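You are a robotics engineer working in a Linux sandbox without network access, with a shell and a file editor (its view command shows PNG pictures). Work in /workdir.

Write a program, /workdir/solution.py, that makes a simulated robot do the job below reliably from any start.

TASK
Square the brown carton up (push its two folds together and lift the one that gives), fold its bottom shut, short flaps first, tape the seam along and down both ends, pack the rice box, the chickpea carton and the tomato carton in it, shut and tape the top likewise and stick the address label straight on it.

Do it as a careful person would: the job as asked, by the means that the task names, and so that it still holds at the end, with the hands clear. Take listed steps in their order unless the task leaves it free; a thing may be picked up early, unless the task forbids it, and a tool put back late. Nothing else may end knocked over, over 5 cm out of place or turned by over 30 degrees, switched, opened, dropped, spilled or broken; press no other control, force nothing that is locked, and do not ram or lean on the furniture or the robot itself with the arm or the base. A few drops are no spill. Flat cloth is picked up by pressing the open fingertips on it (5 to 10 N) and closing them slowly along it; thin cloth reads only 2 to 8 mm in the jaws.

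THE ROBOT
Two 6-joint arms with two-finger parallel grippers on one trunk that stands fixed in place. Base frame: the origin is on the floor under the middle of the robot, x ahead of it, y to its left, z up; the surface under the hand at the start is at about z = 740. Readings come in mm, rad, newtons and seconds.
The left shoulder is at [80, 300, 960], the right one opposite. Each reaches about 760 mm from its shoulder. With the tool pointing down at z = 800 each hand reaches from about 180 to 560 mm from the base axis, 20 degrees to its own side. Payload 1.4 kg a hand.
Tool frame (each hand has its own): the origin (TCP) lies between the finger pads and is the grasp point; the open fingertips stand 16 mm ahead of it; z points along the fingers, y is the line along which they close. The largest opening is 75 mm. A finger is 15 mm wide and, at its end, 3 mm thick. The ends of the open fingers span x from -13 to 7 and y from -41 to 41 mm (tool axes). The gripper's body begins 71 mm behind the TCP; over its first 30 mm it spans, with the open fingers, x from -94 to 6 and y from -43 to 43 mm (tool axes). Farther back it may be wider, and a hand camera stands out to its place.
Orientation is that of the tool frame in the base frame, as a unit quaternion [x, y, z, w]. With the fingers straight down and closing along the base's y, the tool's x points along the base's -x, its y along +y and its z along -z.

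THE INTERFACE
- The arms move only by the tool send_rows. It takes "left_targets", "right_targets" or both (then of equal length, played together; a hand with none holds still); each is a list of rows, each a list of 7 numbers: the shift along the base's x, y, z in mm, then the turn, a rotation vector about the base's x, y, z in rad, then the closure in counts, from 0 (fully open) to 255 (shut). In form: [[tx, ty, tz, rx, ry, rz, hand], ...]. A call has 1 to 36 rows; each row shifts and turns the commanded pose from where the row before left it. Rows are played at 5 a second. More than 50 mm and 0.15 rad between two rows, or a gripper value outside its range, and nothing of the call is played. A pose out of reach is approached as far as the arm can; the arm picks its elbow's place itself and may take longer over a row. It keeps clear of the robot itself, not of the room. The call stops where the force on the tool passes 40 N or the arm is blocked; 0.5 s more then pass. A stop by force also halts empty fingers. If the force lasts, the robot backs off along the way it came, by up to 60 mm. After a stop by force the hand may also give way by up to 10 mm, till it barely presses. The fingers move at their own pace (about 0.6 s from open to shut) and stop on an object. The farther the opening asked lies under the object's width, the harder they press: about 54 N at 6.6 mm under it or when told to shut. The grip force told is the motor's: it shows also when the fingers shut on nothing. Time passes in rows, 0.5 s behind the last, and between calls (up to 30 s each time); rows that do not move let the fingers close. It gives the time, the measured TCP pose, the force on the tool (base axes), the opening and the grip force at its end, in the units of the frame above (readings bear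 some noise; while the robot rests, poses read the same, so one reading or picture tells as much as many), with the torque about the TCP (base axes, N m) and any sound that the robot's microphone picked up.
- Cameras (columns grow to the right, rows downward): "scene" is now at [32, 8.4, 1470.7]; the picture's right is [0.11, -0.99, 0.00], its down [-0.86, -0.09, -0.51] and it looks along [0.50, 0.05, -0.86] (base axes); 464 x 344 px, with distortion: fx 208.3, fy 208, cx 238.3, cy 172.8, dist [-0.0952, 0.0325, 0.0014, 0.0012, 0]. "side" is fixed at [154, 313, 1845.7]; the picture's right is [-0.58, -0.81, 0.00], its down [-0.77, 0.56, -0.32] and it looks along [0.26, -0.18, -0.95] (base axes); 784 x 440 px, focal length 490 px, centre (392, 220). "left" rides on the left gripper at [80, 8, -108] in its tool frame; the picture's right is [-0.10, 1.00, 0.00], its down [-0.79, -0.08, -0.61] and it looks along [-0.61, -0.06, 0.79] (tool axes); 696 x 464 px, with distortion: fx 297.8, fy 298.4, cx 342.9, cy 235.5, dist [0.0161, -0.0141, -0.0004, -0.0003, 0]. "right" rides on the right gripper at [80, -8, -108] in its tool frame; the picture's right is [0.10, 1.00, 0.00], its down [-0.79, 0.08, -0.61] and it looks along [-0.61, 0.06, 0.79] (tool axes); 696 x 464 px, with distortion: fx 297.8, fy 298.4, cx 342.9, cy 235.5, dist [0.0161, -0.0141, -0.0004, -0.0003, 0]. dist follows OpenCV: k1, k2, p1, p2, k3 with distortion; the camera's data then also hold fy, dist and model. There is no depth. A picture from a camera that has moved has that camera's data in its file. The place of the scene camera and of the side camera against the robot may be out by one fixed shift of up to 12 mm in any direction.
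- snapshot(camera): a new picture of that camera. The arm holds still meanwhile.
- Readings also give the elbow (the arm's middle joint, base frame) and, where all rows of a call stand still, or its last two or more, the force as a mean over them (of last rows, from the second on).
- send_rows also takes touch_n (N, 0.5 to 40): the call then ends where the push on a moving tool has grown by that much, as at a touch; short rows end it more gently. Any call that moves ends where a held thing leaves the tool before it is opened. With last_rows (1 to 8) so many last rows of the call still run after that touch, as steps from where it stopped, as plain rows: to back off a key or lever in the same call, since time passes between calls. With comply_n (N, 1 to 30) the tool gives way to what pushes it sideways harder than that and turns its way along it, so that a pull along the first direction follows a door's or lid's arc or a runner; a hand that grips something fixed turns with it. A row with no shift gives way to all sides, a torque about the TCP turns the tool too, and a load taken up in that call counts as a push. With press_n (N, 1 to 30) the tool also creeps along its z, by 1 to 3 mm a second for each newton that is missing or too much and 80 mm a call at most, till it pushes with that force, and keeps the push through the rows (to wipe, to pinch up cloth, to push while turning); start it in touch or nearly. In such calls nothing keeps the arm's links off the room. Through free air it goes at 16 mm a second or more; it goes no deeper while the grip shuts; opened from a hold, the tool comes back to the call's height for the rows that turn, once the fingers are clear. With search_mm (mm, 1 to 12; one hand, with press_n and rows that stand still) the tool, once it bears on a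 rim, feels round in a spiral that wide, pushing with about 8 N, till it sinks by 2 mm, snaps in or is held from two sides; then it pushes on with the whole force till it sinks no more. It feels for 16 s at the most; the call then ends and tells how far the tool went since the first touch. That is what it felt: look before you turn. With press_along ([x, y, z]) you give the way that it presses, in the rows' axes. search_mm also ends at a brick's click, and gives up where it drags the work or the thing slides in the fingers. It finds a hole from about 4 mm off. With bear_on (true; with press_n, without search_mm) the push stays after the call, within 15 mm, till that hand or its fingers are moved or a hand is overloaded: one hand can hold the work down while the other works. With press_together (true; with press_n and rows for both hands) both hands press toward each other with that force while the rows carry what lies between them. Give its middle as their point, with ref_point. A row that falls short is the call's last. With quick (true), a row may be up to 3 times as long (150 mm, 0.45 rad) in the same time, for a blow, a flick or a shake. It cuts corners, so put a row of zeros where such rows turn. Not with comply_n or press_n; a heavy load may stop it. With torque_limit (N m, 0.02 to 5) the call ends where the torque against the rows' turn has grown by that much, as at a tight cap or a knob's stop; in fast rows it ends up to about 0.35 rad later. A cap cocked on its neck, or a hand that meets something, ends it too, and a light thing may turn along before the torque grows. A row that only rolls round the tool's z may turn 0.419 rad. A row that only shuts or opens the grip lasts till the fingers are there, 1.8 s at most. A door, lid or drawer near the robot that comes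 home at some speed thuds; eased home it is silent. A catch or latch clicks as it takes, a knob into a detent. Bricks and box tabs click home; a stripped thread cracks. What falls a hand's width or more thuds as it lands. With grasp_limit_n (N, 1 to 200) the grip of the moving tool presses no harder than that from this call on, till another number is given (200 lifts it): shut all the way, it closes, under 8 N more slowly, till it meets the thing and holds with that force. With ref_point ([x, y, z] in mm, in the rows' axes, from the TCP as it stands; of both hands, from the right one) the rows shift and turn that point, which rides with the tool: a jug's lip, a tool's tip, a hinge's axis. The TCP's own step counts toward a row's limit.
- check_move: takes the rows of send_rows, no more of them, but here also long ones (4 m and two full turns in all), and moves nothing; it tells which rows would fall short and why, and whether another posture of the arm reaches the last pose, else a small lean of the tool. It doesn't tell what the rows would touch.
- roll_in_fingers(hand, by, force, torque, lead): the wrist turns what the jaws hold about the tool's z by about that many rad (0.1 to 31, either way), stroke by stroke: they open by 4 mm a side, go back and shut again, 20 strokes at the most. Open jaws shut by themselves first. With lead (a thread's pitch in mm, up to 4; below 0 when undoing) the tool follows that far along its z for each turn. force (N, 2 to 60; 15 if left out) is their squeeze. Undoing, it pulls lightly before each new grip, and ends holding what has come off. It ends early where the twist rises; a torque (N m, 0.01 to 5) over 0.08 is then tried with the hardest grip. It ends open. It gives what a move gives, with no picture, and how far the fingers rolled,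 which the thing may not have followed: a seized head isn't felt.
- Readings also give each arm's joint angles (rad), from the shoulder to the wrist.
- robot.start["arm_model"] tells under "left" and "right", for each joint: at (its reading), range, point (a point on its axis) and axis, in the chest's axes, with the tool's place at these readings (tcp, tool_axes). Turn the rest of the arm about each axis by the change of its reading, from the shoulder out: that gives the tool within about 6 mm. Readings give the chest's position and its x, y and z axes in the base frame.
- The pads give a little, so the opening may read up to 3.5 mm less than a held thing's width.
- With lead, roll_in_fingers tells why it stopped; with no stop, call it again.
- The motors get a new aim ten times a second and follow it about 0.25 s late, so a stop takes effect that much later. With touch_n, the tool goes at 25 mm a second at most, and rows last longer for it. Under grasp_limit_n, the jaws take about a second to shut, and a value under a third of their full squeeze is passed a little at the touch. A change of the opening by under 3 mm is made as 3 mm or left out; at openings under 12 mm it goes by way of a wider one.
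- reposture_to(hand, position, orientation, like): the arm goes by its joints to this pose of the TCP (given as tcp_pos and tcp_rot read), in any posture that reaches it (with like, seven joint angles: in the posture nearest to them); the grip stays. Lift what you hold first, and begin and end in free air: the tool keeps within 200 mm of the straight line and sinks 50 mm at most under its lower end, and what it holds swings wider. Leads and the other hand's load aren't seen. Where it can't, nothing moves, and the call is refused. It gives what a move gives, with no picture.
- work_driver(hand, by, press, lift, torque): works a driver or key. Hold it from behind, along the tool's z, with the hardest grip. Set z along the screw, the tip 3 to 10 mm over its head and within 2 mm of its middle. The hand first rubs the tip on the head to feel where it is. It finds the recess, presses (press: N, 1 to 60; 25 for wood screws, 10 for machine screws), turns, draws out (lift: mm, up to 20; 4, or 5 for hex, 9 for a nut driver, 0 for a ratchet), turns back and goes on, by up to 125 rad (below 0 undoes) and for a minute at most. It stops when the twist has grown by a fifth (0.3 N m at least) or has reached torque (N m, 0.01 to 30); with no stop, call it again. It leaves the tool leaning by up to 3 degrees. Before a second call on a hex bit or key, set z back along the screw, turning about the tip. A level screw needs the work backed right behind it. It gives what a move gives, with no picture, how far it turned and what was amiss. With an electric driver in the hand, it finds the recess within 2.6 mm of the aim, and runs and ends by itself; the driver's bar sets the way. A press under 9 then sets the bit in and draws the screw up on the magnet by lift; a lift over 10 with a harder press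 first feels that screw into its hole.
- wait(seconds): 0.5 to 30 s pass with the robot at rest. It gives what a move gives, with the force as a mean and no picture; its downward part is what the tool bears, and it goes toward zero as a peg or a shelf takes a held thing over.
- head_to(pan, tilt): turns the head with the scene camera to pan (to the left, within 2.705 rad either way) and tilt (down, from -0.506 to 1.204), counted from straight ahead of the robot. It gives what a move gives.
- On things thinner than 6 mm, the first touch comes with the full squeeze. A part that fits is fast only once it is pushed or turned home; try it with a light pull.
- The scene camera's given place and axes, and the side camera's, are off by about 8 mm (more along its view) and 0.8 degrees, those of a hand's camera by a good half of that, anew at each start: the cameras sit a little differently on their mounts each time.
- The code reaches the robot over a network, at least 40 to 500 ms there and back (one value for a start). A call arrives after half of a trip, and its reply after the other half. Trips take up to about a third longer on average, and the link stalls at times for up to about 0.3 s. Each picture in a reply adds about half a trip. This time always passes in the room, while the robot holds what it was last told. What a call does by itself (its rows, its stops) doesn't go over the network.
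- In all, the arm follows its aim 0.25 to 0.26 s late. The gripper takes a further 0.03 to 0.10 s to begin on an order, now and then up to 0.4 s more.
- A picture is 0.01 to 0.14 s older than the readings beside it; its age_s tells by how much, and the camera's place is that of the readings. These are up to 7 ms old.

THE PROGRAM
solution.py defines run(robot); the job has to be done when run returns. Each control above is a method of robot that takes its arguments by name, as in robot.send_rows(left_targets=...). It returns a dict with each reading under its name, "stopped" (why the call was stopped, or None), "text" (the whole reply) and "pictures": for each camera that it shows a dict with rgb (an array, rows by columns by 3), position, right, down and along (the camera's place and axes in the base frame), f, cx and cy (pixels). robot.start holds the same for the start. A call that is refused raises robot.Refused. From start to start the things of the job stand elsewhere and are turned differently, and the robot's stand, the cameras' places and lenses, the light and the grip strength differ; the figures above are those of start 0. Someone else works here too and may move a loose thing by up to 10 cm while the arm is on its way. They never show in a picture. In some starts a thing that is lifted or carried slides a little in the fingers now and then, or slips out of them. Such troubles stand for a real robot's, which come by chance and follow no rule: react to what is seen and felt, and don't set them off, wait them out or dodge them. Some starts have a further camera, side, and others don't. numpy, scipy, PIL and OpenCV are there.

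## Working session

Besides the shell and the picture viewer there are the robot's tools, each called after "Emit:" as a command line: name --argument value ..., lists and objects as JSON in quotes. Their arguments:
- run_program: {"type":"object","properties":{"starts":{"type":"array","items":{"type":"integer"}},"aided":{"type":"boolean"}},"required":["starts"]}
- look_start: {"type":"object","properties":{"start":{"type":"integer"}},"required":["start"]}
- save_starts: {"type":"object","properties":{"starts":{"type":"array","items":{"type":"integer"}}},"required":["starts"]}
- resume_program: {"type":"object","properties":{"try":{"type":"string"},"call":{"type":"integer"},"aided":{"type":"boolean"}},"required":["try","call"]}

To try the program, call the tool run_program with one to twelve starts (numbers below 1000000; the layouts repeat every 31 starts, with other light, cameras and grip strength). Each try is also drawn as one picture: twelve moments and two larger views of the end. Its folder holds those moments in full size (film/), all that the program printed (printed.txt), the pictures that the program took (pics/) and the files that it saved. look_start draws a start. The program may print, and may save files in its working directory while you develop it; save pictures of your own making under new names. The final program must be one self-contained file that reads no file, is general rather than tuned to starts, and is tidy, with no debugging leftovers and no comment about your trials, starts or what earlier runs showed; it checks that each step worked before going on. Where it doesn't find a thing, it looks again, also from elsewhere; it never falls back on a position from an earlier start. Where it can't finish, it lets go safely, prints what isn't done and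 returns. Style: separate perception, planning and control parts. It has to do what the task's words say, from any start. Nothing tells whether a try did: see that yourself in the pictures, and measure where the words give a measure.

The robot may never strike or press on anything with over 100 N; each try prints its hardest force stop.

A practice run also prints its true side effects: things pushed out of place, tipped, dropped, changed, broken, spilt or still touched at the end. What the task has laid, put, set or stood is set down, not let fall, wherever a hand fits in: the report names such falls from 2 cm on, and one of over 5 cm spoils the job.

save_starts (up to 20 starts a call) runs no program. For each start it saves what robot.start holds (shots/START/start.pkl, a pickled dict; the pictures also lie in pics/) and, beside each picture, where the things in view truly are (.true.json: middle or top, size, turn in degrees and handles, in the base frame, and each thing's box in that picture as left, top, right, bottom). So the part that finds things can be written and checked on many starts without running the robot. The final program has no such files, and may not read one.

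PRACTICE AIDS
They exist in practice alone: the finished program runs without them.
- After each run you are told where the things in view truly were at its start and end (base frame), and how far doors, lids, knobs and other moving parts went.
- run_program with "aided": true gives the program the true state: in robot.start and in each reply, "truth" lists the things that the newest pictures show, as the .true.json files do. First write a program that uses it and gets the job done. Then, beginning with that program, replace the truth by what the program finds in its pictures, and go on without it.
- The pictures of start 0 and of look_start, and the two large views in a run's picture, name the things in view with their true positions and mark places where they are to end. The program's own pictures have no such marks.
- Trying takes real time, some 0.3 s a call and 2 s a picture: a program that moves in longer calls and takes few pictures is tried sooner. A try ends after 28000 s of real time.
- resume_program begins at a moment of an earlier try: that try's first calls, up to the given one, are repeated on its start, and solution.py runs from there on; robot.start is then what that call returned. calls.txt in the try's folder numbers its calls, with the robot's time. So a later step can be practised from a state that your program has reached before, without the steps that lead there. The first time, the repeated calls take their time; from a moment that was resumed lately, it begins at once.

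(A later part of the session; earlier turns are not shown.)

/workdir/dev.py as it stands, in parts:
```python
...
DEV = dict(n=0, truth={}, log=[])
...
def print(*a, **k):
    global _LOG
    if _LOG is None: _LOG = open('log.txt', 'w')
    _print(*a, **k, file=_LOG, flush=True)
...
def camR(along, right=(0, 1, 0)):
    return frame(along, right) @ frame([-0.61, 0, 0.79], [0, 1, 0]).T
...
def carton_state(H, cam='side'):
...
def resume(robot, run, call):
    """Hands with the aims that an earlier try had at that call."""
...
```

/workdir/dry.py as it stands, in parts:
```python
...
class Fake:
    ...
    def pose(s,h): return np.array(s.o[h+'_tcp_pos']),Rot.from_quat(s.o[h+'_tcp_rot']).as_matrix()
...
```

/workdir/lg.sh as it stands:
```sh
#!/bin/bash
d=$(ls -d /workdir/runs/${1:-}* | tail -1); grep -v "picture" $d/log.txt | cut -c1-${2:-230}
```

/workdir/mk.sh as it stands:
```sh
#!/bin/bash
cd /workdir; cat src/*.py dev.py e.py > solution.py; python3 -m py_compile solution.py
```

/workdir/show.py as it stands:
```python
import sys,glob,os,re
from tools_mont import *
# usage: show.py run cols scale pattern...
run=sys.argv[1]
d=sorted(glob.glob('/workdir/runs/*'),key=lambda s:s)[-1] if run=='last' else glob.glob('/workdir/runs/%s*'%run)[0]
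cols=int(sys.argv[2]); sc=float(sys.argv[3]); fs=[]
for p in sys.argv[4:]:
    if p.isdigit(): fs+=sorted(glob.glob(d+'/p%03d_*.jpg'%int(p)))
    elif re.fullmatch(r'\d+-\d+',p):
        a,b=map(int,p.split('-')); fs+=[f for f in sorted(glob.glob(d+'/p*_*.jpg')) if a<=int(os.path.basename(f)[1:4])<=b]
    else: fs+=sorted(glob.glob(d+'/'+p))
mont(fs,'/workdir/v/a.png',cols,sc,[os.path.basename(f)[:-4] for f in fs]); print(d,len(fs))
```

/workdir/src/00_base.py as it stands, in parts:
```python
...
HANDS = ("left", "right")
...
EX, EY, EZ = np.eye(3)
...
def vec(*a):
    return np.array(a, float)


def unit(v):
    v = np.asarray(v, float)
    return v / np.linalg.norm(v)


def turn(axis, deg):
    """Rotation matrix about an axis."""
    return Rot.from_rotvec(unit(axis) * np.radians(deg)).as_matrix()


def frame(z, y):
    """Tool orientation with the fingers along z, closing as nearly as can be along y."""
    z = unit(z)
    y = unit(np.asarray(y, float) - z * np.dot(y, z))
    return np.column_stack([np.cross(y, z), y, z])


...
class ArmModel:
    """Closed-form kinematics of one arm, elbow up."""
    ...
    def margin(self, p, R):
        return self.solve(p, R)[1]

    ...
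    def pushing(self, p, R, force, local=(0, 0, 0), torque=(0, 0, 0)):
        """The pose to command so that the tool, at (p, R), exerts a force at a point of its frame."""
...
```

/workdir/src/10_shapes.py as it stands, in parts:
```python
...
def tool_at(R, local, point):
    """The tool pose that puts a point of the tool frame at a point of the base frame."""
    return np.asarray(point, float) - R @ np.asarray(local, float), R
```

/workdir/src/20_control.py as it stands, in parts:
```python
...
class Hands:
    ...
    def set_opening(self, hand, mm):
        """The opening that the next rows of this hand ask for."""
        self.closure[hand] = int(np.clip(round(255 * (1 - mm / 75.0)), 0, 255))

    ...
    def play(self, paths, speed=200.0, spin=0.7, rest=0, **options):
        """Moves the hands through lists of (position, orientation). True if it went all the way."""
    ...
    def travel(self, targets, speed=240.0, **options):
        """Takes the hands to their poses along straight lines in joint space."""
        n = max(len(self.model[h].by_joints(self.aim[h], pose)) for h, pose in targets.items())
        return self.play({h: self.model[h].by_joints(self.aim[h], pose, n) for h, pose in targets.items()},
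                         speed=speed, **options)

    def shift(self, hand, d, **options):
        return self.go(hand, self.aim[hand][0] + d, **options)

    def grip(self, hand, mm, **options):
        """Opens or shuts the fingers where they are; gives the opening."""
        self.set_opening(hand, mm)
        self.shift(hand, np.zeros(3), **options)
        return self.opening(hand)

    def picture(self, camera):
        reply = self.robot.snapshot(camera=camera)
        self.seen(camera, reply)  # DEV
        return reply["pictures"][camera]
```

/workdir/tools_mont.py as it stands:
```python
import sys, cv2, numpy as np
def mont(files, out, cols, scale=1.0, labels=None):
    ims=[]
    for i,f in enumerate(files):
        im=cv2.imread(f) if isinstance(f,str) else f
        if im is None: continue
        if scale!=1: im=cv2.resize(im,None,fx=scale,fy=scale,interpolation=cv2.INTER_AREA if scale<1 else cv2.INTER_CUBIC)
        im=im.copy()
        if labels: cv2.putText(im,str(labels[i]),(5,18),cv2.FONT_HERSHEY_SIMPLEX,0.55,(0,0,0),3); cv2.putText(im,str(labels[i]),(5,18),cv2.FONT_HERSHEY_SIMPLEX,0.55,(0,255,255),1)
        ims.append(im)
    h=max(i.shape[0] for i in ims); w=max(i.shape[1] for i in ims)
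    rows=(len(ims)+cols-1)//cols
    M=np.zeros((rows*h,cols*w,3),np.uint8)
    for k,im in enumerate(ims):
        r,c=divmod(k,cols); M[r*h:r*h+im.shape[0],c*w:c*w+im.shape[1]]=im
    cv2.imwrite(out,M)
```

```bash
cd /workdir; ./lg.sh
```

```text
 33 t 48.4 | r [421 -38 928] e[-0.2 0.2 0.8] r[0 0 0] F[1 -1 2] o0.0 
     btf=0 bw=96 fbf=0 ftf=0 lbf=0 ltf=0 lw=83 rbf=0 rtf=0 rw=83 | inside [431 119 831] y-110 t | 
 35 t 50.3 | r [408 -71 933] e[2.9 -0.6 -1.3] r[-1 0 0] F[1 0 0] o0.0 
     bbf=0 btf=0 bw=155 fbf=0 ftf=0 lbf=0 ltf=0 lw=24 rbf=0 rw=24 | inside [431 118 831] y-110 t | 
 37 t 52.1 | r [387 -127 933] e[3.1 -0.9 -1.3] r[-1 0 0] F[1 0 -1] o0.0 
     bbf=0 btf=0 bw=155 fbf=0 ftf=0 lbf=0 ltf=0 lw=24 rbf=0 rw=24 | inside [431 118 831] y-110 t | 
     bbf=0 btf=0 bw=155 fbf=0 ftf=0 lbf=0 ltf=0 lw=24 rbf=0 rw=24 | inside [431 118 831] y-110 t | 
     bbf=0 btf=0 bw=155 fbf=0 ftf=0 lbf=0 ltf=0 lw=24 rbf=0 rw=24 | inside [431 118 831] y-110 t | 
```

```bash
cd /workdir
cat > e.py <<'E'
def run(robot):
    H=resume(robot,'013',32)
    c=vec(470,98,740); yaw=-111
    a=-turn(EZ,yaw)[:,0]; b=np.cross(a,EZ); TIP=vec(1,0,16)
    Rr=H.model['right']
    tip=lambda h:H.pose(h)[0]+H.pose(h)[1]@TIP
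    D=tip('right')-EZ*170; R0=H.pose('right')[1]
    H.play({'left':[(H.aim['left'][0]+a*40+EZ*60,None),(H.aim['left'][0]+a*150+EZ*260-b*100,None)]})
    def step(th,F,back=0):
        t=np.radians(th); r=-a*np.cos(t)+EZ*np.sin(t); R=turn(b,-min(th-90,30)*0.5)@R0
        H.play({'right':[Rr.pushing(*tool_at(R,TIP,D+r*(170+back)),-r*F,TIP)]},speed=60,rest=1); print('   th',th); carton_state(H)
    for th in (100,110,120,130,140): step(th,3)
    H.picture('scene')
    for th in (130,120,110,100): step(th,1)
    H.shift('right',-a*15+EZ*15,speed=30); carton_state(H)
    for i in range(3): H.shift('right',-a*20,speed=30); carton_state(H)
    H.picture('scene')
E
./mk.sh;  python3 dry.py 11 013 32
```

```text
1 {'left REACH': ((-0.65), 8, [0.44, 1.13, 0.24, 2.18, 0.85, 0.85], [474.0, 402.0, 1010.0])}
calls 29 t 66.39999999999996
```

```bash
cd /workdir; sed -i "s/H.play({'left':\[(H.aim\['left'\]\[0\]+a\*40+EZ\*60,None),.*/H.shift('left',a*40+EZ*60); H.travel({'left':(vec(300,480,950),frame(vec(0.2,0.1,-1),EY))})/" e.py; ./mk.sh;  python3 dry.py 11 013 32
```

```text
calls 30 t 67.89999999999996
```

Emit:
resume_program --try "013_start11" --call 32 --aided true

```text
start 11: the program ran to its end; ended at 79 s after 30 calls; force stops 0; side effects: none; picture: runs/015_start11/film.png
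truly, at the start (base frame, mm): brown carton middle [470.0, 98.0, 742.0], turned -111.0 degrees; rice box middle [381.0, 443.0, 760.0], turned -113.0 degrees; brown carton inside top [428.0, 114.0, 828.0], turned -111.0 degrees; chickpea carton middle [451.0, 305.0, 761.0], turned -19.0 degrees; tomato carton middle [362.0, -436.0, 759.0], turned -179.0 degrees; address label middle [592.0, 394.0, 815.0], turned -65.0 degrees; brown carton back bottom flap middle [322.0, -28.0, 752.0], turned to 0.0 degrees (shut 90.0, open 0.0); brown carton right bottom flap middle [313.0, -62.0, 745.0], turned to -0.0 degrees (shut 90.0, open 0.0); brown carton back wall middle [410.0, -61.0, 752.0], turned to 178.0 degrees (shut 90.0, open 0.0); brown carton front bottom flap middle [382.0, 131.0, 742.0], turned to 0.0 degrees (shut 90.0, open 0.0); brown carton back top flap middle [498.0, -94.0, 752.0], turned to 0.0 degrees (shut 90.0, open 0.0); brown carton left bottom flap middle [398.0, 163.0, 749.0], turned to 0.0 degrees (shut 90.0, open 0.0); brown carton left wall middle [482.0, 131.0, 749.0], turned to 2.0 degrees (shut 90.0, open 0.0); red tape gun middle [493.0, -269.0, 769.0], turned -7.0 degrees; brown carton front top flap middle [557.0, 66.0, 742.0], turned to 0.0 degrees (shut 90.0, open 0.0); brown carton left top flap middle [566.0, 100.0, 749.0], turned to 0.0 degrees (shut 90.0, open 0.0)
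truly, at the end (base frame, mm): brown carton middle [470.0, 100.0, 742.0], turned -108.0 degrees; rice box middle [381.0, 443.0, 760.0], turned -113.0 degrees; chickpea carton middle [461.0, 566.0, 761.0], turned 21.0 degrees; tomato carton middle [362.0, -436.0, 759.0], turned -179.0 degrees; address label middle [592.0, 394.0, 815.0], turned -65.0 degrees; brown carton right wall middle [430.0, -21.0, 828.0], turned to 85.8 degrees (shut 90.0, open 0.0); brown carton right bottom flap middle [345.0, 6.0, 828.0], turned to -0.0 degrees (shut 90.0, open 0.0); brown carton right top flap middle [516.0, -49.0, 828.0], turned to -0.0 degrees (shut 90.0, open 0.0); brown carton back wall middle [466.0, 89.0, 915.0], turned to 94.2 degrees (shut 90.0, open 0.0); brown carton back bottom flap middle [377.0, 118.0, 915.0], turned to 0.0 degrees (shut 90.0, open 0.0); brown carton back top flap middle [555.0, 59.0, 915.0], turned to 0.0 degrees (shut 90.0, open 0.0); brown carton front bottom flap middle [381.0, 129.0, 742.0], turned to 0.1 degrees (shut 90.0, open 0.0); brown carton left bottom flap middle [420.0, 238.0, 829.0], turned to 0.0 degrees (shut 90.0, open 0.0); brown carton left wall middle [506.0, 210.0, 829.0], turned to 85.8 degrees (shut 90.0, open 0.0); brown carton left top flap middle [591.0, 182.0, 829.0], turned to 0.0 degrees (shut 90.0, open 0.0); red tape gun middle [541.0, -340.0, 769.0], turned -6.0 degrees
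truly, parts that move: brown carton back bottom flap turns from 90 (shut) to 0 (open) degrees: 0 at the start, 0 to 0 on the way, 0 at the end; brown carton right bottom flap turns from 90 (shut) to 0 (open) degrees: -0 at the start, -0 to -0 on the way, -0 at the end; brown carton back wall turns from 90 (shut) to 0 (open) degrees: 178 at the start, 45 to 178 on the way, 94.2 at the end; brown carton front bottom flap turns from 90 (shut) to 0 (open) degrees: 0 at the start, 0 to 0.1 on the way, 0.1 at the end; brown carton back top flap turns from 90 (shut) to 0 (open) degrees: 0 at the start, 0 to 0 on the way, 0 at the end; brown carton left bottom flap turns from 90 (shut) to 0 (open) degrees: 0 at the start, 0 to 0 on the way, 0 at the end; brown carton left wall turns from 90 (shut) to 0 (open) degrees: 2 at the start, 2 to 135 on the way, 85.8 at the end; brown carton front top flap turns from 90 (shut) to 0 (open) degrees: 0 at the start, 0 to 0 on the way, 0 at the end
```

```bash
cd /workdir; ./lg.sh
```

```text
 33 t 48.4 | l [528 264 806] e[-1.5 0.  0.8] r[0 0 0] F[-3 -1 1] o0.0 
 34 t 51.6 | l [300 480 950] e[-2. -1.  0.2] r[0 0 0] F[1 1 0] o0.0 
 35 t 53.2 | r [435  5 917] e[1.4 3.9 11.1] r[2 -1 1] F[-2 -1 4] o0.0 
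   th 100
     bbf=0 btf=0 bw=80 fbf=0 lbf=0 ltf=0 lw=99 rbf=0 rtf=0 rw=99 | inside [431 120 828] y-110 t | 
 37 t 55.2 | r [445 31 910] e[2.9 4.4 12.7] r[2 -2 1] F[-1 0 4] o0.0 
   th 110
     bbf=0 btf=0 bw=71 fbf=0 ftf=0 ltf=0 lw=109 rbf=0 rtf=0 rw=109 | inside [431 120 828] y-110 t | 
 39 t 57.3 | r [454 56 898] e[4.7 8.3 12.7] r[3 -2 1] F[0 1 4] o0.0 
   th 120
     bbf=0 btf=0 bw=60 fbf=0 ftf=0 ltf=0 lw=119 rbf=0 rtf=0 rw=119 | inside [431 120 828] y-110 t | 
 41 t 59.4 | r [463 78 881] e[4.7 7.2 12.5] r[2 -2 1] F[0 1 3] o0.0 
   th 130
     bbf=0 btf=0 bw=49 fbf=0 ftf=0 ltf=0 lw=130 rbf=0 rtf=0 rw=130 | inside [430 116 828] y-109 t | 
 43 t 61.5 | r [470 98 860] e[3.8 9.5 22.9] r[4 -2 1] F[-1 -4 12] o0.0 
   th 140
     bbf=0 btf=0 bw=45 fbf=0 ftf=0 ltf=0 lw=135 rbf=0 rtf=0 rw=135 | inside [435 126 828] y-109 t | 
 46 t 63.9 | r [466 83 888] e[3.1 4.8 4.7] r[1 -1 1] F[1 2 1] o0.0 
   th 130
     bbf=0 btf=0 bw=47 fbf=0 ftf=0 ltf=0 lw=132 rbf=0 rtf=0 rw=132 | inside [428 115 828] y-108 t | 
 48 t 66.0 | r [457 61 905] e[3.1 3. 5. ] r[1 -1 0] F[1 2 3] o0.0 
   th 120
     bbf=0 btf=0 bw=58 fbf=0 ftf=0 ltf=0 lw=121 rbf=0 rtf=0 rw=121 | inside [427 114 828] y-108 t | 
 50 t 68.0 | r [447 35 916] e[3.6 2.4 4.5] r[1 -1 0] F[1 0 3] o0.0 
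   th 110
     bbf=0 btf=0 bw=68 fbf=0 ftf=0 ltf=0 lw=112 rbf=0 rtf=0 rw=112 | inside [427 114 828] y-108 t | 
 52 t 70.1 | r [437  8 923] e[3.9 1.8 5.3] r[0 -1 0] F[2 1 2] o0.0 
   th 100
     bbf=0 btf=0 bw=78 fbf=0 lbf=0 ltf=0 lw=101 rbf=0 rtf=0 rw=101 | inside [427 114 828] y-108 t | 
 54 t 72.1 | r [432 -6 938] e[2.2 -1.2 -1.9] r[-1 0 0] F[2 0 0] o0.0 
     bbf=0 btf=0 bw=92 fbf=0 lbf=0 ltf=0 lw=87 rbf=0 rtf=0 rw=87 | inside [427 114 828] y-108 t | 
 56 t 74.2 | r [424 -25 938] e[3. -0.4 -2.1] r[-1 0 0] F[-1 0 -1] o0.0 
     bbf=0 btf=0 bw=94 fbf=0 lbf=0 ltf=0 lw=85 rbf=0 rtf=0 rw=85 | inside [427 114 828] y-108 t | 
 58 t 76.2 | r [417 -43 938] e[2.9 -0.5 -2.3] r[-1 0 0] F[1 0 -1] o0.0 
     bbf=0 btf=0 bw=94 fbf=0 lbf=0 ltf=0 lw=85 rbf=0 rtf=0 rw=85 | inside [427 114 828] y-108 t | 
 60 t 78.2 | r [410 -62 938] e[3.2 -0.8 -2.7] r[-1 0 0] F[1 0 0] o0.0 
     bbf=0 btf=0 bw=94 fbf=0 lbf=0 ltf=0 lw=85 rbf=0 rtf=0 rw=85 | inside [427 114 828] y-108 t | 
```

```bash
cd /workdir; for r in 003 004 005 006 007 008 009; do echo $r $(ls runs/$r*/ | grep -E "jpg|png" | tr '\n' ' '); done; ls v
```

```text
003 film.png
004 film.png
005 film.png p003_right.jpg p006_right.jpg p008_right.jpg p011_side.jpg p012_right.jpg p014_side.jpg p015_scene.jpg p018_left.jpg p020_left.jpg p022_left.jpg p025_side.jpg p026_scene.jpg p028_left.jpg p030_left.jpg p033_side.jpg p034_scene.jpg p036_left.jpg p038_left.jpg
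006 film.png p002_left.jpg p003_right.jpg p009_left.jpg p010_right.jpg p011_side.jpg p013_side.jpg p015_side.jpg p017_side.jpg p019_side.jpg p021_side.jpg p023_side.jpg p025_side.jpg p026_left.jpg p027_right.jpg p028_scene.jpg p030_side.jpg p032_side.jpg p034_side.jpg p035_scene.jpg
007 film.png p003_scene.jpg p007_scene.jpg p010_scene.jpg p013_scene.jpg p016_scene.jpg
008 film.png p007_left.jpg p008_right.jpg p009_side.jpg p011_side.jpg p013_side.jpg p015_side.jpg p017_side.jpg p019_side.jpg p021_side.jpg p023_side.jpg p024_left.jpg p025_right.jpg p026_scene.jpg p028_side.jpg p030_side.jpg p032_side.jpg p033_scene.jpg
009 film.png p008_left.jpg p009_right.jpg p010_side.jpg p012_side.jpg p014_side.jpg p016_side.jpg p018_side.jpg p020_side.jpg p022_side.jpg p024_side.jpg p025_left.jpg p026_right.jpg p027_scene.jpg p029_side.jpg p031_side.jpg p033_side.jpg p034_scene.jpg
a.png
b.png
```

```bash
cd /workdir; python3 show.py 005 3 0.7 3 6 8 18 20 22 28 30 36
```

```text
/workdir/runs/005_start0 9
```

View /workdir/v/a.png

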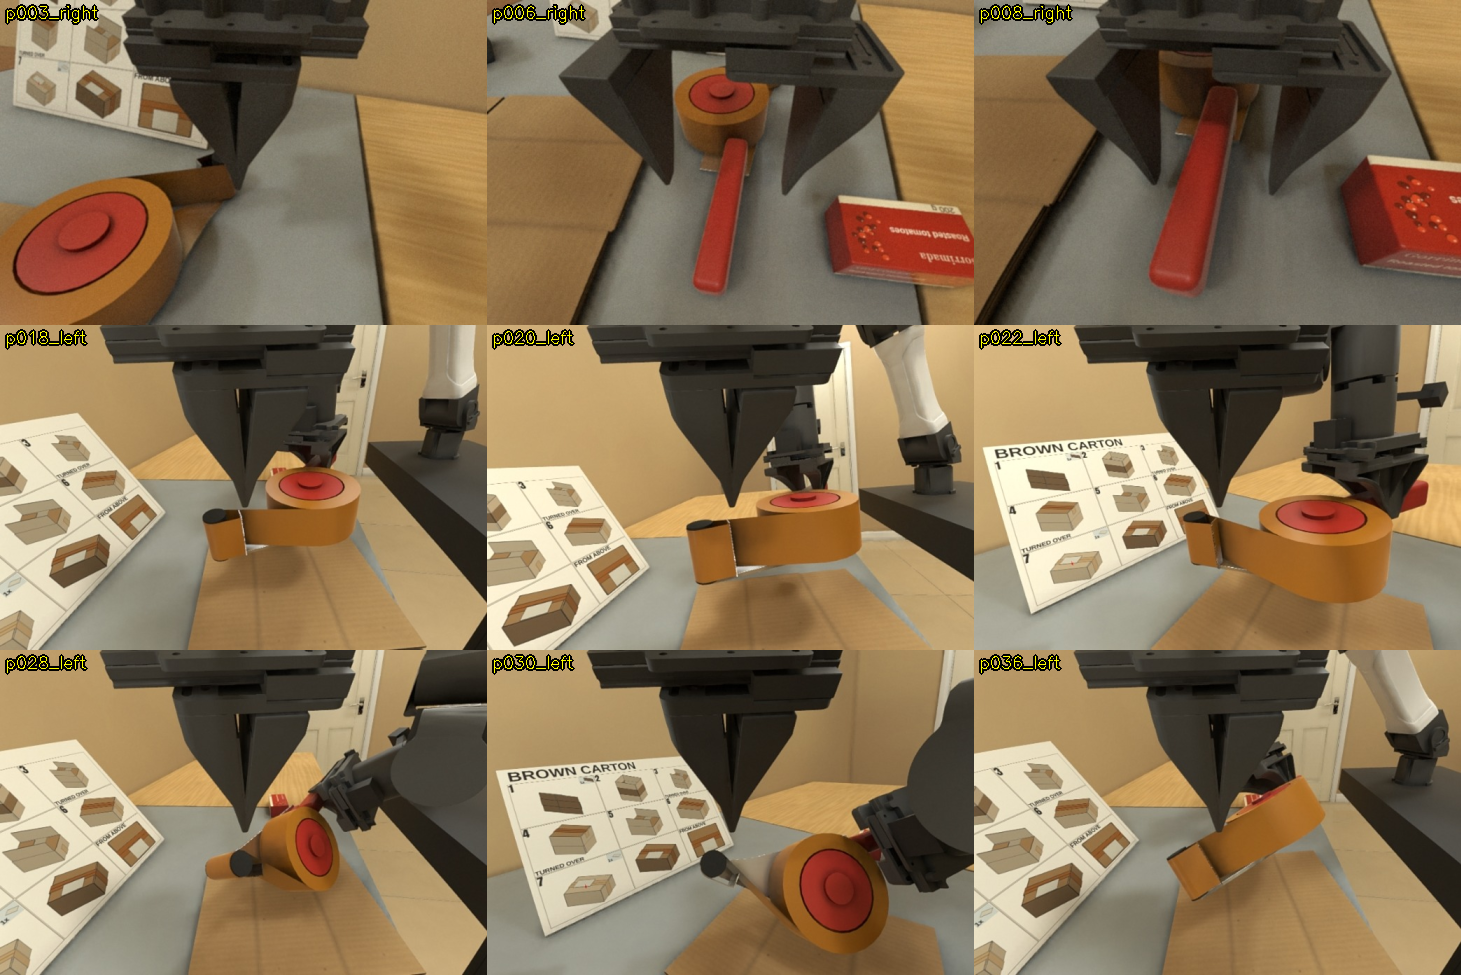

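```bash
cd /workdir; python3 - <<'E'
import cv2,numpy as np,glob
d=glob.glob('runs/005*')[0]
def c(n,x,y,w=130):
    im=cv2.imread(glob.glob(d+'/p%03d_*.jpg'%n)[0]); return cv2.resize(cv2.convertScaleAbs(im[y-w//2:y+w//2,x-w//2:x+w//2],alpha=1.5),(390,390),interpolation=cv2.INTER_CUBIC)
cv2.imwrite('v/a.png',np.vstack([np.hstack([c(3,300,245),c(18,330,295),c(20,320,325)]),np.hstack([c(22,335,300),c(28,345,305),c(30,345,320)])]))
E
```

```text
(no output)
```

View /workdir/v/a.png

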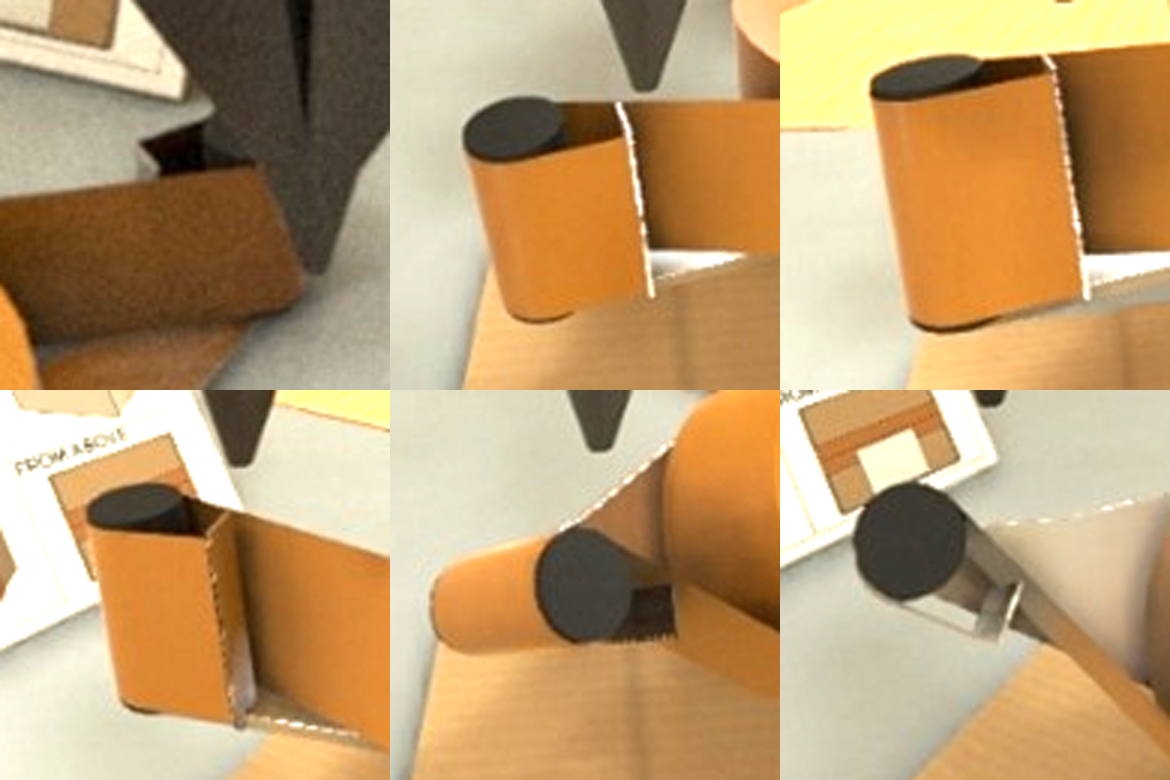

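```bash
cd /workdir; cat > t3.py <<'E'
from lib import *
import itertools
ROLLER=vec(141.5,-50.5,0)
def grasp(flip,phi,ug):
    s,c=np.sin(np.radians(phi)),np.cos(np.radians(phi))
    z=vec(s,0,-c); y=vec(0,-1 if flip else 1,0)
    return vec(ug,-16.7,-3),frame(z,y)
def gunR(t,nu):
    # t travel dir on top; nu nose angle (0 = pointing against travel, -90 down)
    n=np.radians(nu); u=-t*np.cos(n)+EZ*np.sin(n); w=np.cross(-t,EZ); return np.column_stack([u,np.cross(w,u),w])
def tool(P,t,nu,g):
    Rg=gunR(t,nu); return P+Rg@(g[0]-ROLLER),Rg@g[1]
if __name__=='__main__':
  res=[]
  for h in HANDS:
    M=ArmModel(h)
    for flip,phi in itertools.product((0,1),(-30,0,25,45,60)):
        if phi>50 and not flip: continue
        g=grasp(flip,phi,-45 if flip else -70); best=[]
        for cx,cy,psi in itertools.product((350,400,450,500,550),range(-200,201,50),range(0,360,15)):
            t=turn(EZ,psi)[:,0]; m=9
            for H in (930,846):
                c=vec(cx,cy,H)
                for s,d,nu in ((-132,-45,-100),(-120,12,-100),(40,12,-95),(120,12,-45),(132,-45,-25),(132,-45,-60)):
                    m=min(m,M.margin(*tool(c+t*s+EZ*d,t,nu,g)))
                    if m<-0.4: break
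                if m<-0.4: break
            best.append((round(float(m),2),cx,cy,psi))
        best.sort(reverse=True); print(h,flip,phi,sum(b[0]>0.1 for b in best),best[:4])
E
python3 t3.py
```

```text
left 0 -30 0 [(-0.4, 550, 0, 90), (-0.4, 500, 200, 120), (-0.4, 450, 50, 105), (-0.4, 450, -100, 75)]
left 0 0 0 [(-0.57, 350, 200, 0), (-0.58, 400, 200, 0), (-0.58, 400, 150, 0), (-0.58, 350, 150, 345)]
left 0 25 0 [(-0.39, 350, 100, 105), (-0.41, 450, 0, 90), (-0.41, 400, 150, 120), (-0.41, 400, -50, 315)]
left 0 45 0 [(-0.4, 450, 200, 90), (-0.4, 350, 0, 60), (-0.4, 350, -50, 60), (-0.41, 550, 150, 345)]
left 1 -30 2 [(0.13, 500, -200, 45), (0.11, 550, -200, 45), (0.1, 550, -150, 45), (0.01, 550, -150, 60)]
left 1 0 96 [(0.64, 350, -200, 30), (0.6, 550, 0, 60), (0.6, 450, -150, 45), (0.59, 550, 50, 60)]
left 1 25 57 [(0.42, 500, 200, 90), (0.42, 400, 0, 60), (0.41, 550, 150, 75), (0.4, 450, 100, 75)]
left 1 45 0 [(0.05, 350, 50, 60), (0.01, 400, 200, 90), (-0.05, 400, 150, 75), (-0.06, 400, 50, 60)]
left 1 60 0 [(-0.4, 550, -50, 15), (-0.4, 550, -100, 0), (-0.4, 450, -150, 300), (-0.4, 350, 200, 90)]
right 0 -30 0 [(-0.4, 500, -150, 135), (-0.4, 450, -150, 135), (-0.41, 550, -150, 135), (-0.41, 400, -50, 150)]
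right 0 0 0 [(-0.57, 350, -100, 60), (-0.57, 350, -150, 45), (-0.58, 400, -150, 45), (-0.58, 350, -200, 30)]
right 0 25 0 [(-0.33, 400, -150, 165), (-0.4, 550, 100, 75), (-0.4, 450, 0, 165), (-0.4, 450, 0, 45)]
right 0 45 0 [(-0.4, 450, 150, 90), (-0.4, 450, -200, 120), (-0.4, 400, -50, 75), (-0.41, 550, 200, 60)]
right 1 -30 1 [(0.13, 550, 150, 135), (0.08, 500, 200, 135), (0.05, 550, 200, 135), (0.04, 500, 200, 150)]
right 1 0 97 [(0.66, 550, 0, 120), (0.64, 350, 200, 150), (0.63, 500, 100, 135), (0.6, 450, 100, 135)]
right 1 25 56 [(0.41, 550, -200, 105), (0.41, 350, 100, 150), (0.4, 500, -100, 120), (0.4, 500, -150, 120)]
right 1 45 0 [(0.07, 400, -200, 120), (0.03, 350, -150, 135), (-0.07, 350, -100, 135), (-0.08, 450, -150, 120)]
right 1 60 0 [(-0.41, 550, 0, 90), (-0.41, 500, 200, 45), (-0.41, 500, -200, 30), (-0.41, 450, 100, 30)]
```

```bash
cd /workdir
cat >> dev.py <<'E'
ROLLER=vec(141.5,-50.5,0)
def gun_grasp(flip,phi,ug,w=-5):
    s,c=np.sin(np.radians(phi)),np.cos(np.radians(phi))
    return vec(ug,-16.7,w),frame(vec(s,0,-c),vec(0,-1 if flip else 1,0))
def gunR(t,nu):
    n=np.radians(nu); u=-t*np.cos(n)+EZ*np.sin(n); w=np.cross(-t,EZ); return np.column_stack([u,np.cross(w,u),w])
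def gun_tool(P,t,nu,g):
    Rg=gunR(t,nu); return P+Rg@(g[0]-ROLLER),Rg@g[1]
def on(c,R,g): return c+R@g[0],R@g[1]
def up(pose,d): return pose[0]+EZ*d,pose[1]
def gun_err(H,g,cam='side'):
    H.picture(cam); t=DEV['last_truth'].get('red tape gun')
    p,R=H.pose('right'); Rg=R@g[1].T; c=p-Rg@g[0]
    print('    gun true',t and (t['centre'],t['yaw'],t['tilt'],t.get('handles')),'read',c,c+Rg@vec(-95,-17,0),[ (n,DEV['last_truth'][n]) for n in DEV['last_truth'] if 'tape' in n and 'gun' not in n])
E
cat > e.py <<'E'
def run(robot):
    H=resume(robot,'015',60); M=H.model['right']
    c0,R0=vec(541,-340,769),turn(EZ,-6); gn=gun_grasp(0,10,-80,-3); gf=gun_grasp(1,0,-45)
    H.set_opening('right',55)
    H.shift('right',vec(0,-60,0))
    P=on(c0,R0,gn); H.travel({'right':up(P,110)}); H.play({'right':[P]},speed=100); H.grip('right',0,rest=4)
    c1,R1=vec(450,-265,769),turn(EZ,90); Q=on(c1,R1,gn)
    H.play({'right':[up(P,70),up(Q,70),up(Q,0)]},speed=120); H.grip('right',55,rest=3); H.shift('right',EZ*110)
    H.picture('side'); t=DEV['last_truth']['red tape gun']; print(t)
    if 'dry' not in os.getcwd(): c1,R1=np.array(t['centre']),turn(EZ,t['yaw'])
    P=on(c1,R1,gf); H.travel({'right':up(P,110)}); H.picture('right'); H.play({'right':[P]},speed=100); H.grip('right',0,rest=4)
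    H.shift('right',EZ*110,speed=120); gun_err(H,gf)
    T=EY; P0=vec(620,-330,752)
    H.travel({'right':gun_tool(P0+EZ*80,T,-90,gf)}); gun_err(H,gf)
    H.play({'right':[gun_tool(P0+EZ*20,T,-90,gf)]}); H.picture('scene')
E
./mk.sh;  python3 dry.py 11 015 60
```

```text
3 {'right roll': (-10, 5)}
5 {'right roll': (-4, 17)}
6 {'right roll': (-3, 3)}
11 {'right roll': (-10, 5)}
12 {'right roll': (-6, 4)}
13 {'right roll': (-5, 0)}
calls 18 t 106.89999999999999
```

Emit:
resume_program --try "015_start11" --call 60 --aided true

```text
start 11: the program ran to its end; ended at 114 s after 18 calls; force stops 0; side effects: kit gun is still touched; picture: runs/016_start11/film.png
truly, at the start (base frame, mm): brown carton middle [470.0, 98.0, 742.0], turned -111.0 degrees; rice box middle [381.0, 443.0, 760.0], turned -113.0 degrees; brown carton inside top [428.0, 114.0, 828.0], turned -111.0 degrees; chickpea carton middle [451.0, 305.0, 761.0], turned -19.0 degrees; tomato carton middle [362.0, -436.0, 759.0], turned -179.0 degrees; address label middle [592.0, 394.0, 815.0], turned -65.0 degrees; brown carton back bottom flap middle [322.0, -28.0, 752.0], turned to 0.0 degrees (shut 90.0, open 0.0); brown carton right bottom flap middle [313.0, -62.0, 745.0], turned to -0.0 degrees (shut 90.0, open 0.0); brown carton back wall middle [410.0, -61.0, 752.0], turned to 178.0 degrees (shut 90.0, open 0.0); brown carton front bottom flap middle [382.0, 131.0, 742.0], turned to 0.0 degrees (shut 90.0, open 0.0); brown carton back top flap middle [498.0, -94.0, 752.0], turned to 0.0 degrees (shut 90.0, open 0.0); brown carton left bottom flap middle [398.0, 163.0, 749.0], turned to 0.0 degrees (shut 90.0, open 0.0); brown carton left wall middle [482.0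, 131.0, 749.0], turned to 2.0 degrees (shut 90.0, open 0.0); red tape gun middle [493.0, -269.0, 769.0], turned -7.0 degrees; brown carton front top flap middle [557.0, 66.0, 742.0], turned to 0.0 degrees (shut 90.0, open 0.0); brown carton left top flap middle [566.0, 100.0, 749.0], turned to 0.0 degrees (shut 90.0, open 0.0)
truly, at the end (base frame, mm): brown carton middle [470.0, 100.0, 742.0], turned -108.0 degrees; rice box middle [381.0, 443.0, 760.0], turned -113.0 degrees; chickpea carton middle [461.0, 566.0, 761.0], turned 21.0 degrees; tomato carton middle [362.0, -436.0, 759.0], turned -179.0 degrees; address label middle [592.0, 394.0, 815.0], turned -65.0 degrees; red tape gun middle [621.0, -381.0, 894.0], turned -179.0 degrees; brown carton left bottom flap middle [420.0, 238.0, 829.0], turned to 0.0 degrees (shut 90.0, open 0.0); brown carton right top flap middle [516.0, -49.0, 828.0], turned to -0.0 degrees (shut 90.0, open 0.0); brown carton left wall middle [506.0, 210.0, 829.0], turned to 85.8 degrees (shut 90.0, open 0.0); brown carton back bottom flap middle [377.0, 118.0, 915.0], turned to 0.0 degrees (shut 90.0, open 0.0); label feeder middle [616.0, 405.0, 777.0], turned -65.0 degrees; brown carton right wall middle [430.0, -21.0, 828.0], turned to 85.8 degrees (shut 90.0, open 0.0); brown carton front bottom flap middle [381.0, 129.0, 742.0], turned to 0.1 degrees (shut 90.0, open 0.0); brown carton back wall middle [466.0, 89.0, 915.0], turned to 94.2 degrees (shut 90.0, open 0.0); brown carton back top flap middle [555.0, 59.0, 915.0], turned to 0.0 degrees (shut 90.0, open 0.0); brown carton left top flap middle [591.0, 182.0, 829.0], turned to 0.0 degrees (shut 90.0, open 0.0)
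truly, parts that move: brown carton back bottom flap turns from 90 (shut) to 0 (open) degrees: 0 at the start, 0 to 0 on the way, 0 at the end; brown carton right bottom flap turns from 90 (shut) to 0 (open) degrees: -0 at the start, -0 to -0 on the way, -0 at the end; brown carton back wall turns from 90 (shut) to 0 (open) degrees: 178 at the start, 45 to 178 on the way, 94.2 at the end; brown carton front bottom flap turns from 90 (shut) to 0 (open) degrees: 0 at the start, 0 to 0.1 on the way, 0.1 at the end; brown carton back top flap turns from 90 (shut) to 0 (open) degrees: 0 at the start, 0 to 0 on the way, 0 at the end; brown carton left bottom flap turns from 90 (shut) to 0 (open) degrees: 0 at the start, 0 to 0 on the way, 0 at the end; brown carton left wall turns from 90 (shut) to 0 (open) degrees: 2 at the start, 2 to 135 on the way, 85.8 at the end; brown carton front top flap turns from 90 (shut) to 0 (open) degrees: 0 at the start, 0 to 0 on the way, 0 at the end
```

```bash
cd /workdir; ./lg.sh; python3 show.py last 3 0.7 '*.jpg'
```

```text
 61 t 79.5 | r [410 -122 938] e[2.8 -4.4 -2.8] r[-1 0 0] F[-1 0 0] o54.7 
 62 t 81.9 | r [460 -348 876] e[5.5 -2.7 0.5] r[0 -1 0] F[-2 0 0] o54.7 
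 63 t 84.0 | r [460 -348 766] e[3.1 -1. -0.4] r[0 -1 1] F[0 0 1] o54.7 
 64 t 86.0 | r [460 -348 766] e[2. -2.3 -1.7] r[-1 0 0] F[-1 1 1] o21.9 
 65 t 90.4 | r [467 -345 766] e[3.3 -5.5 0.3] r[-1 -1 0] F[1 0 -4] o21.9 
 66 t 92.2 | r [467 -345 766] e[1.9 -2.5 0.2] r[0 -1 0] F[0 -1 0] o54.7 
 67 t 93.6 | r [467 -345 876] e[3.8 -1.3 -2.2] r[0 -1 1] F[0 -1 -1] o54.7 
{'name': 'red tape gun', 'centre': [450.0, -270.0, 769.0], 'size': [307.0, 125.0, 58.0], 'yaw': 90.0, 'tilt': 0, 'foot_top_z': [740.0, 798.0], 'handles': [[467.0, -363.0, 769.0]]}
 69 t100.5 | r [467 -315 874] e[1.6 -0.4 -1.7] r[-1 0 1] F[1 0 0] o54.7 
 71 t102.9 | r [467 -315 764] e[0.7 -0.9 0.3] r[0 0 0] F[0 0 1] o54.7 
 72 t105.1 | r [467 -315 764] e[2. -0.8 -0.2] r[0 0 0] F[-1 -1 2] o21.9 
 73 t106.9 | r [467 -315 874] e[3.6 -4.4 -6.8] r[-2 0 0] F[-2 0 -4] o21.9 
    gun true ([451.0, -275.0, 871.0], 92.0, 2, [[472.0, -368.0, 873.0]]) read [ 453.3 -274.4  870.9] [ 471.1 -369.2  873.7] []
 75 t112.0 | r [625 -364 1018] e[-4.4 -0.2 -25.3] r[1 4 -1] F[3 0 -5] o21.9 
    gun true ([615.0, -381.0, 935.0], 178.0, 84, [[625.0, -364.0, 1028.0]]) read [ 612.1 -380.   948.5] [ 619.3 -364.4 1043.4] []
 77 t113.6 | r [625 -364 958] e[-2.2 -0.6 -8.7] r[1 1 -1] F[-1 -1 0] o21.9 
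/workdir/runs/016_start11 5
```

View /workdir/v/a.png

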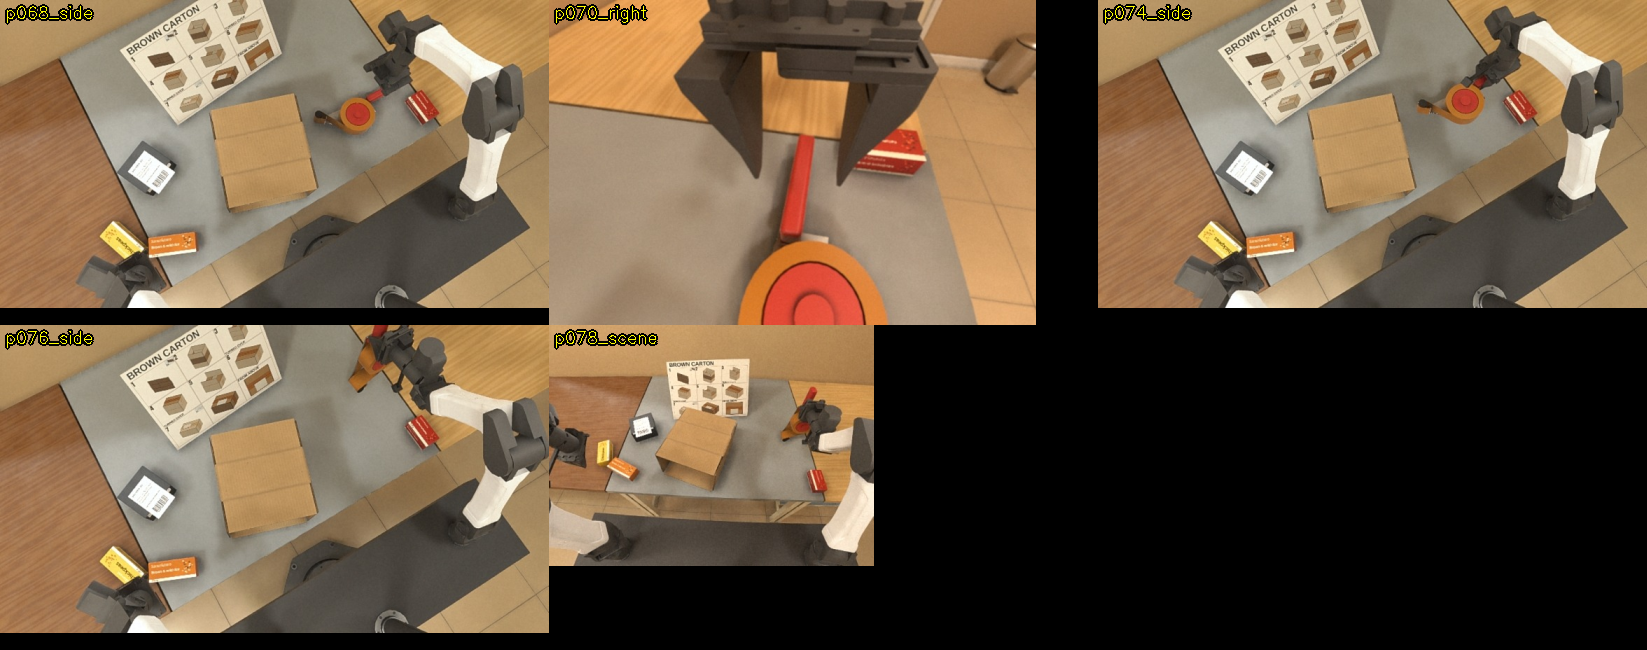

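```bash
cd /workdir
cat >> dev.py <<'E'
def look_pose(target,cam,right=None):
    along=unit(np.array(target,float)-cam); R=camR(along,np.cross(EZ,along) if right is None else right)
    return np.array(cam,float)-R@vec(80,0,-108),R
def gun_push(H,P,t,nu,g,F=(0,0,0)):
    p,R=gun_tool(P,t,nu,g); Rg=gunR(t,nu)
    com=P+Rg@(vec(20,0,0)-ROLLER); W=EZ*4.4
    return H.model['right'].pushing(p,R,W+F,(0,0,0),(np.cross(com-p,W)+np.cross(P-p,F))/1000)
def roller(H,g):
    p,R=H.pose('right'); return p+R@g[1].T@(ROLLER-g[0])
E
cat > e.py <<'E'
def run(robot):
    H=resume(robot,'016',76); M=H.model['right']; gf=gun_grasp(1,0,-45)
    T=EY; P0=vec(620,-330,765)
    H.travel({'left':(vec(250,200,1080),frame(vec(1,-0.5,-0.6),EY))})
    H.travel({'left':look_pose((620,-280,770),vec(330,-70,960))})
    def to(P,nu,F=0,pic=True,**k):
        H.play({'right':[gun_push(H,P,T,nu,gf,-EZ*F)]},speed=50,rest=1,**k); print('    roller',roller(H,gf),H.read['right_ft_force'],H.read['right_ft_torque'])
        if pic: H.picture('left')
    to(P0+EZ*25,-90); to(P0,-90,0,False); to(P0,-90,6)
    to(P0+T*30,-90,6); to(P0+T*70,-90,6)
    to(P0+T*70+EZ*25,-90,0); to(P0+T*110+EZ*25,-90,0); to(P0+T*150+EZ*25,-90,0)
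    to(P0+T*150+EZ*25,-120,0); to(P0+T*170+EZ*35,-145,0); gun_err(H,gf)
E
./mk.sh;  python3 dry.py 11 016 76
```

```text
2 {'left REACH': ((-0.1), 20, [-0.89, 1.24, 0.24, 1.26, 1.68, -0.25], [423.0, -140.0, 895.0])}
16 {'hands': (-21, 5)}
18 {'hands': (-10, 0)}
calls 22 t 135.99999999999997
```

```bash
cd /workdir; sed -i "s/vec(330,-70,960)/vec(300,0,980)/" e.py; ./mk.sh;  python3 dry.py 11 016 76
```

```text
calls 22 t 134.79999999999995
```

Emit:
resume_program --try "016_start11" --call 76 --aided true

```text
start 11: the program ran to its end; ended at 144 s after 22 calls; force stops 0; side effects: kit gun is still touched; picture: runs/017_start11/film.png
truly, at the start (base frame, mm): brown carton middle [470.0, 98.0, 742.0], turned -111.0 degrees; rice box middle [381.0, 443.0, 760.0], turned -113.0 degrees; brown carton inside top [428.0, 114.0, 828.0], turned -111.0 degrees; chickpea carton middle [451.0, 305.0, 761.0], turned -19.0 degrees; tomato carton middle [362.0, -436.0, 759.0], turned -179.0 degrees; address label middle [592.0, 394.0, 815.0], turned -65.0 degrees; brown carton back bottom flap middle [322.0, -28.0, 752.0], turned to 0.0 degrees (shut 90.0, open 0.0); brown carton right bottom flap middle [313.0, -62.0, 745.0], turned to -0.0 degrees (shut 90.0, open 0.0); brown carton back wall middle [410.0, -61.0, 752.0], turned to 178.0 degrees (shut 90.0, open 0.0); brown carton front bottom flap middle [382.0, 131.0, 742.0], turned to 0.0 degrees (shut 90.0, open 0.0); brown carton back top flap middle [498.0, -94.0, 752.0], turned to 0.0 degrees (shut 90.0, open 0.0); brown carton left bottom flap middle [398.0, 163.0, 749.0], turned to 0.0 degrees (shut 90.0, open 0.0); brown carton left wall middle [482.0, 131.0, 749.0], turned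 to 2.0 degrees (shut 90.0, open 0.0); red tape gun middle [493.0, -269.0, 769.0], turned -7.0 degrees; brown carton front top flap middle [557.0, 66.0, 742.0], turned to 0.0 degrees (shut 90.0, open 0.0); brown carton left top flap middle [566.0, 100.0, 749.0], turned to 0.0 degrees (shut 90.0, open 0.0)
truly, at the end (base frame, mm): brown carton middle [470.0, 100.0, 742.0], turned -108.0 degrees; rice box middle [381.0, 443.0, 760.0], turned -113.0 degrees; chickpea carton middle [461.0, 566.0, 761.0], turned 21.0 degrees; tomato carton middle [362.0, -436.0, 759.0], turned -179.0 degrees; address label middle [592.0, 394.0, 815.0], turned -65.0 degrees; red tape gun middle [627.0, -306.0, 827.0], turned 91.0 degrees; brown carton right wall middle [430.0, -21.0, 828.0], turned to 85.8 degrees (shut 90.0, open 0.0); brown carton right bottom flap middle [345.0, 6.0, 828.0], turned to -0.0 degrees (shut 90.0, open 0.0); brown carton right top flap middle [516.0, -49.0, 828.0], turned to -0.0 degrees (shut 90.0, open 0.0); brown carton back wall middle [466.0, 89.0, 915.0], turned to 94.2 degrees (shut 90.0, open 0.0); brown carton back bottom flap middle [377.0, 118.0, 915.0], turned to 0.0 degrees (shut 90.0, open 0.0); brown carton back top flap middle [555.0, 59.0, 915.0], turned to 0.0 degrees (shut 90.0, open 0.0); brown carton front bottom flap middle [381.0, 129.0, 742.0], turned to 0.1 degrees (shut 90.0, open 0.0); brown carton front top flap middle [559.0, 71.0, 742.0], turned to 0.0 degrees (shut 90.0, open 0.0); brown carton left wall middle [506.0, 210.0, 829.0], turned to 85.8 degrees (shut 90.0, open 0.0); brown carton left bottom flap middle [420.0, 238.0, 829.0], turned to 0.0 degrees (shut 90.0, open 0.0)
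truly, parts that move: brown carton back bottom flap turns from 90 (shut) to 0 (open) degrees: 0 at the start, 0 to 0 on the way, 0 at the end; brown carton right bottom flap turns from 90 (shut) to 0 (open) degrees: -0 at the start, -0 to -0 on the way, -0 at the end; brown carton back wall turns from 90 (shut) to 0 (open) degrees: 178 at the start, 94.2 to 178 on the way, 94.2 at the end; brown carton front bottom flap turns from 90 (shut) to 0 (open) degrees: 0 at the start, 0 to 0.1 on the way, 0.1 at the end; brown carton back top flap turns from 90 (shut) to 0 (open) degrees: 0 at the start, 0 to 0 on the way, 0 at the end; brown carton left bottom flap turns from 90 (shut) to 0 (open) degrees: 0 at the start, 0 to 0 on the way, 0 at the end; brown carton left wall turns from 90 (shut) to 0 (open) degrees: 2 at the start, 2 to 85.8 on the way, 85.8 at the end; brown carton front top flap turns from 90 (shut) to 0 (open) degrees: 0 at the start, 0 to 0 on the way, 0 at the end
```

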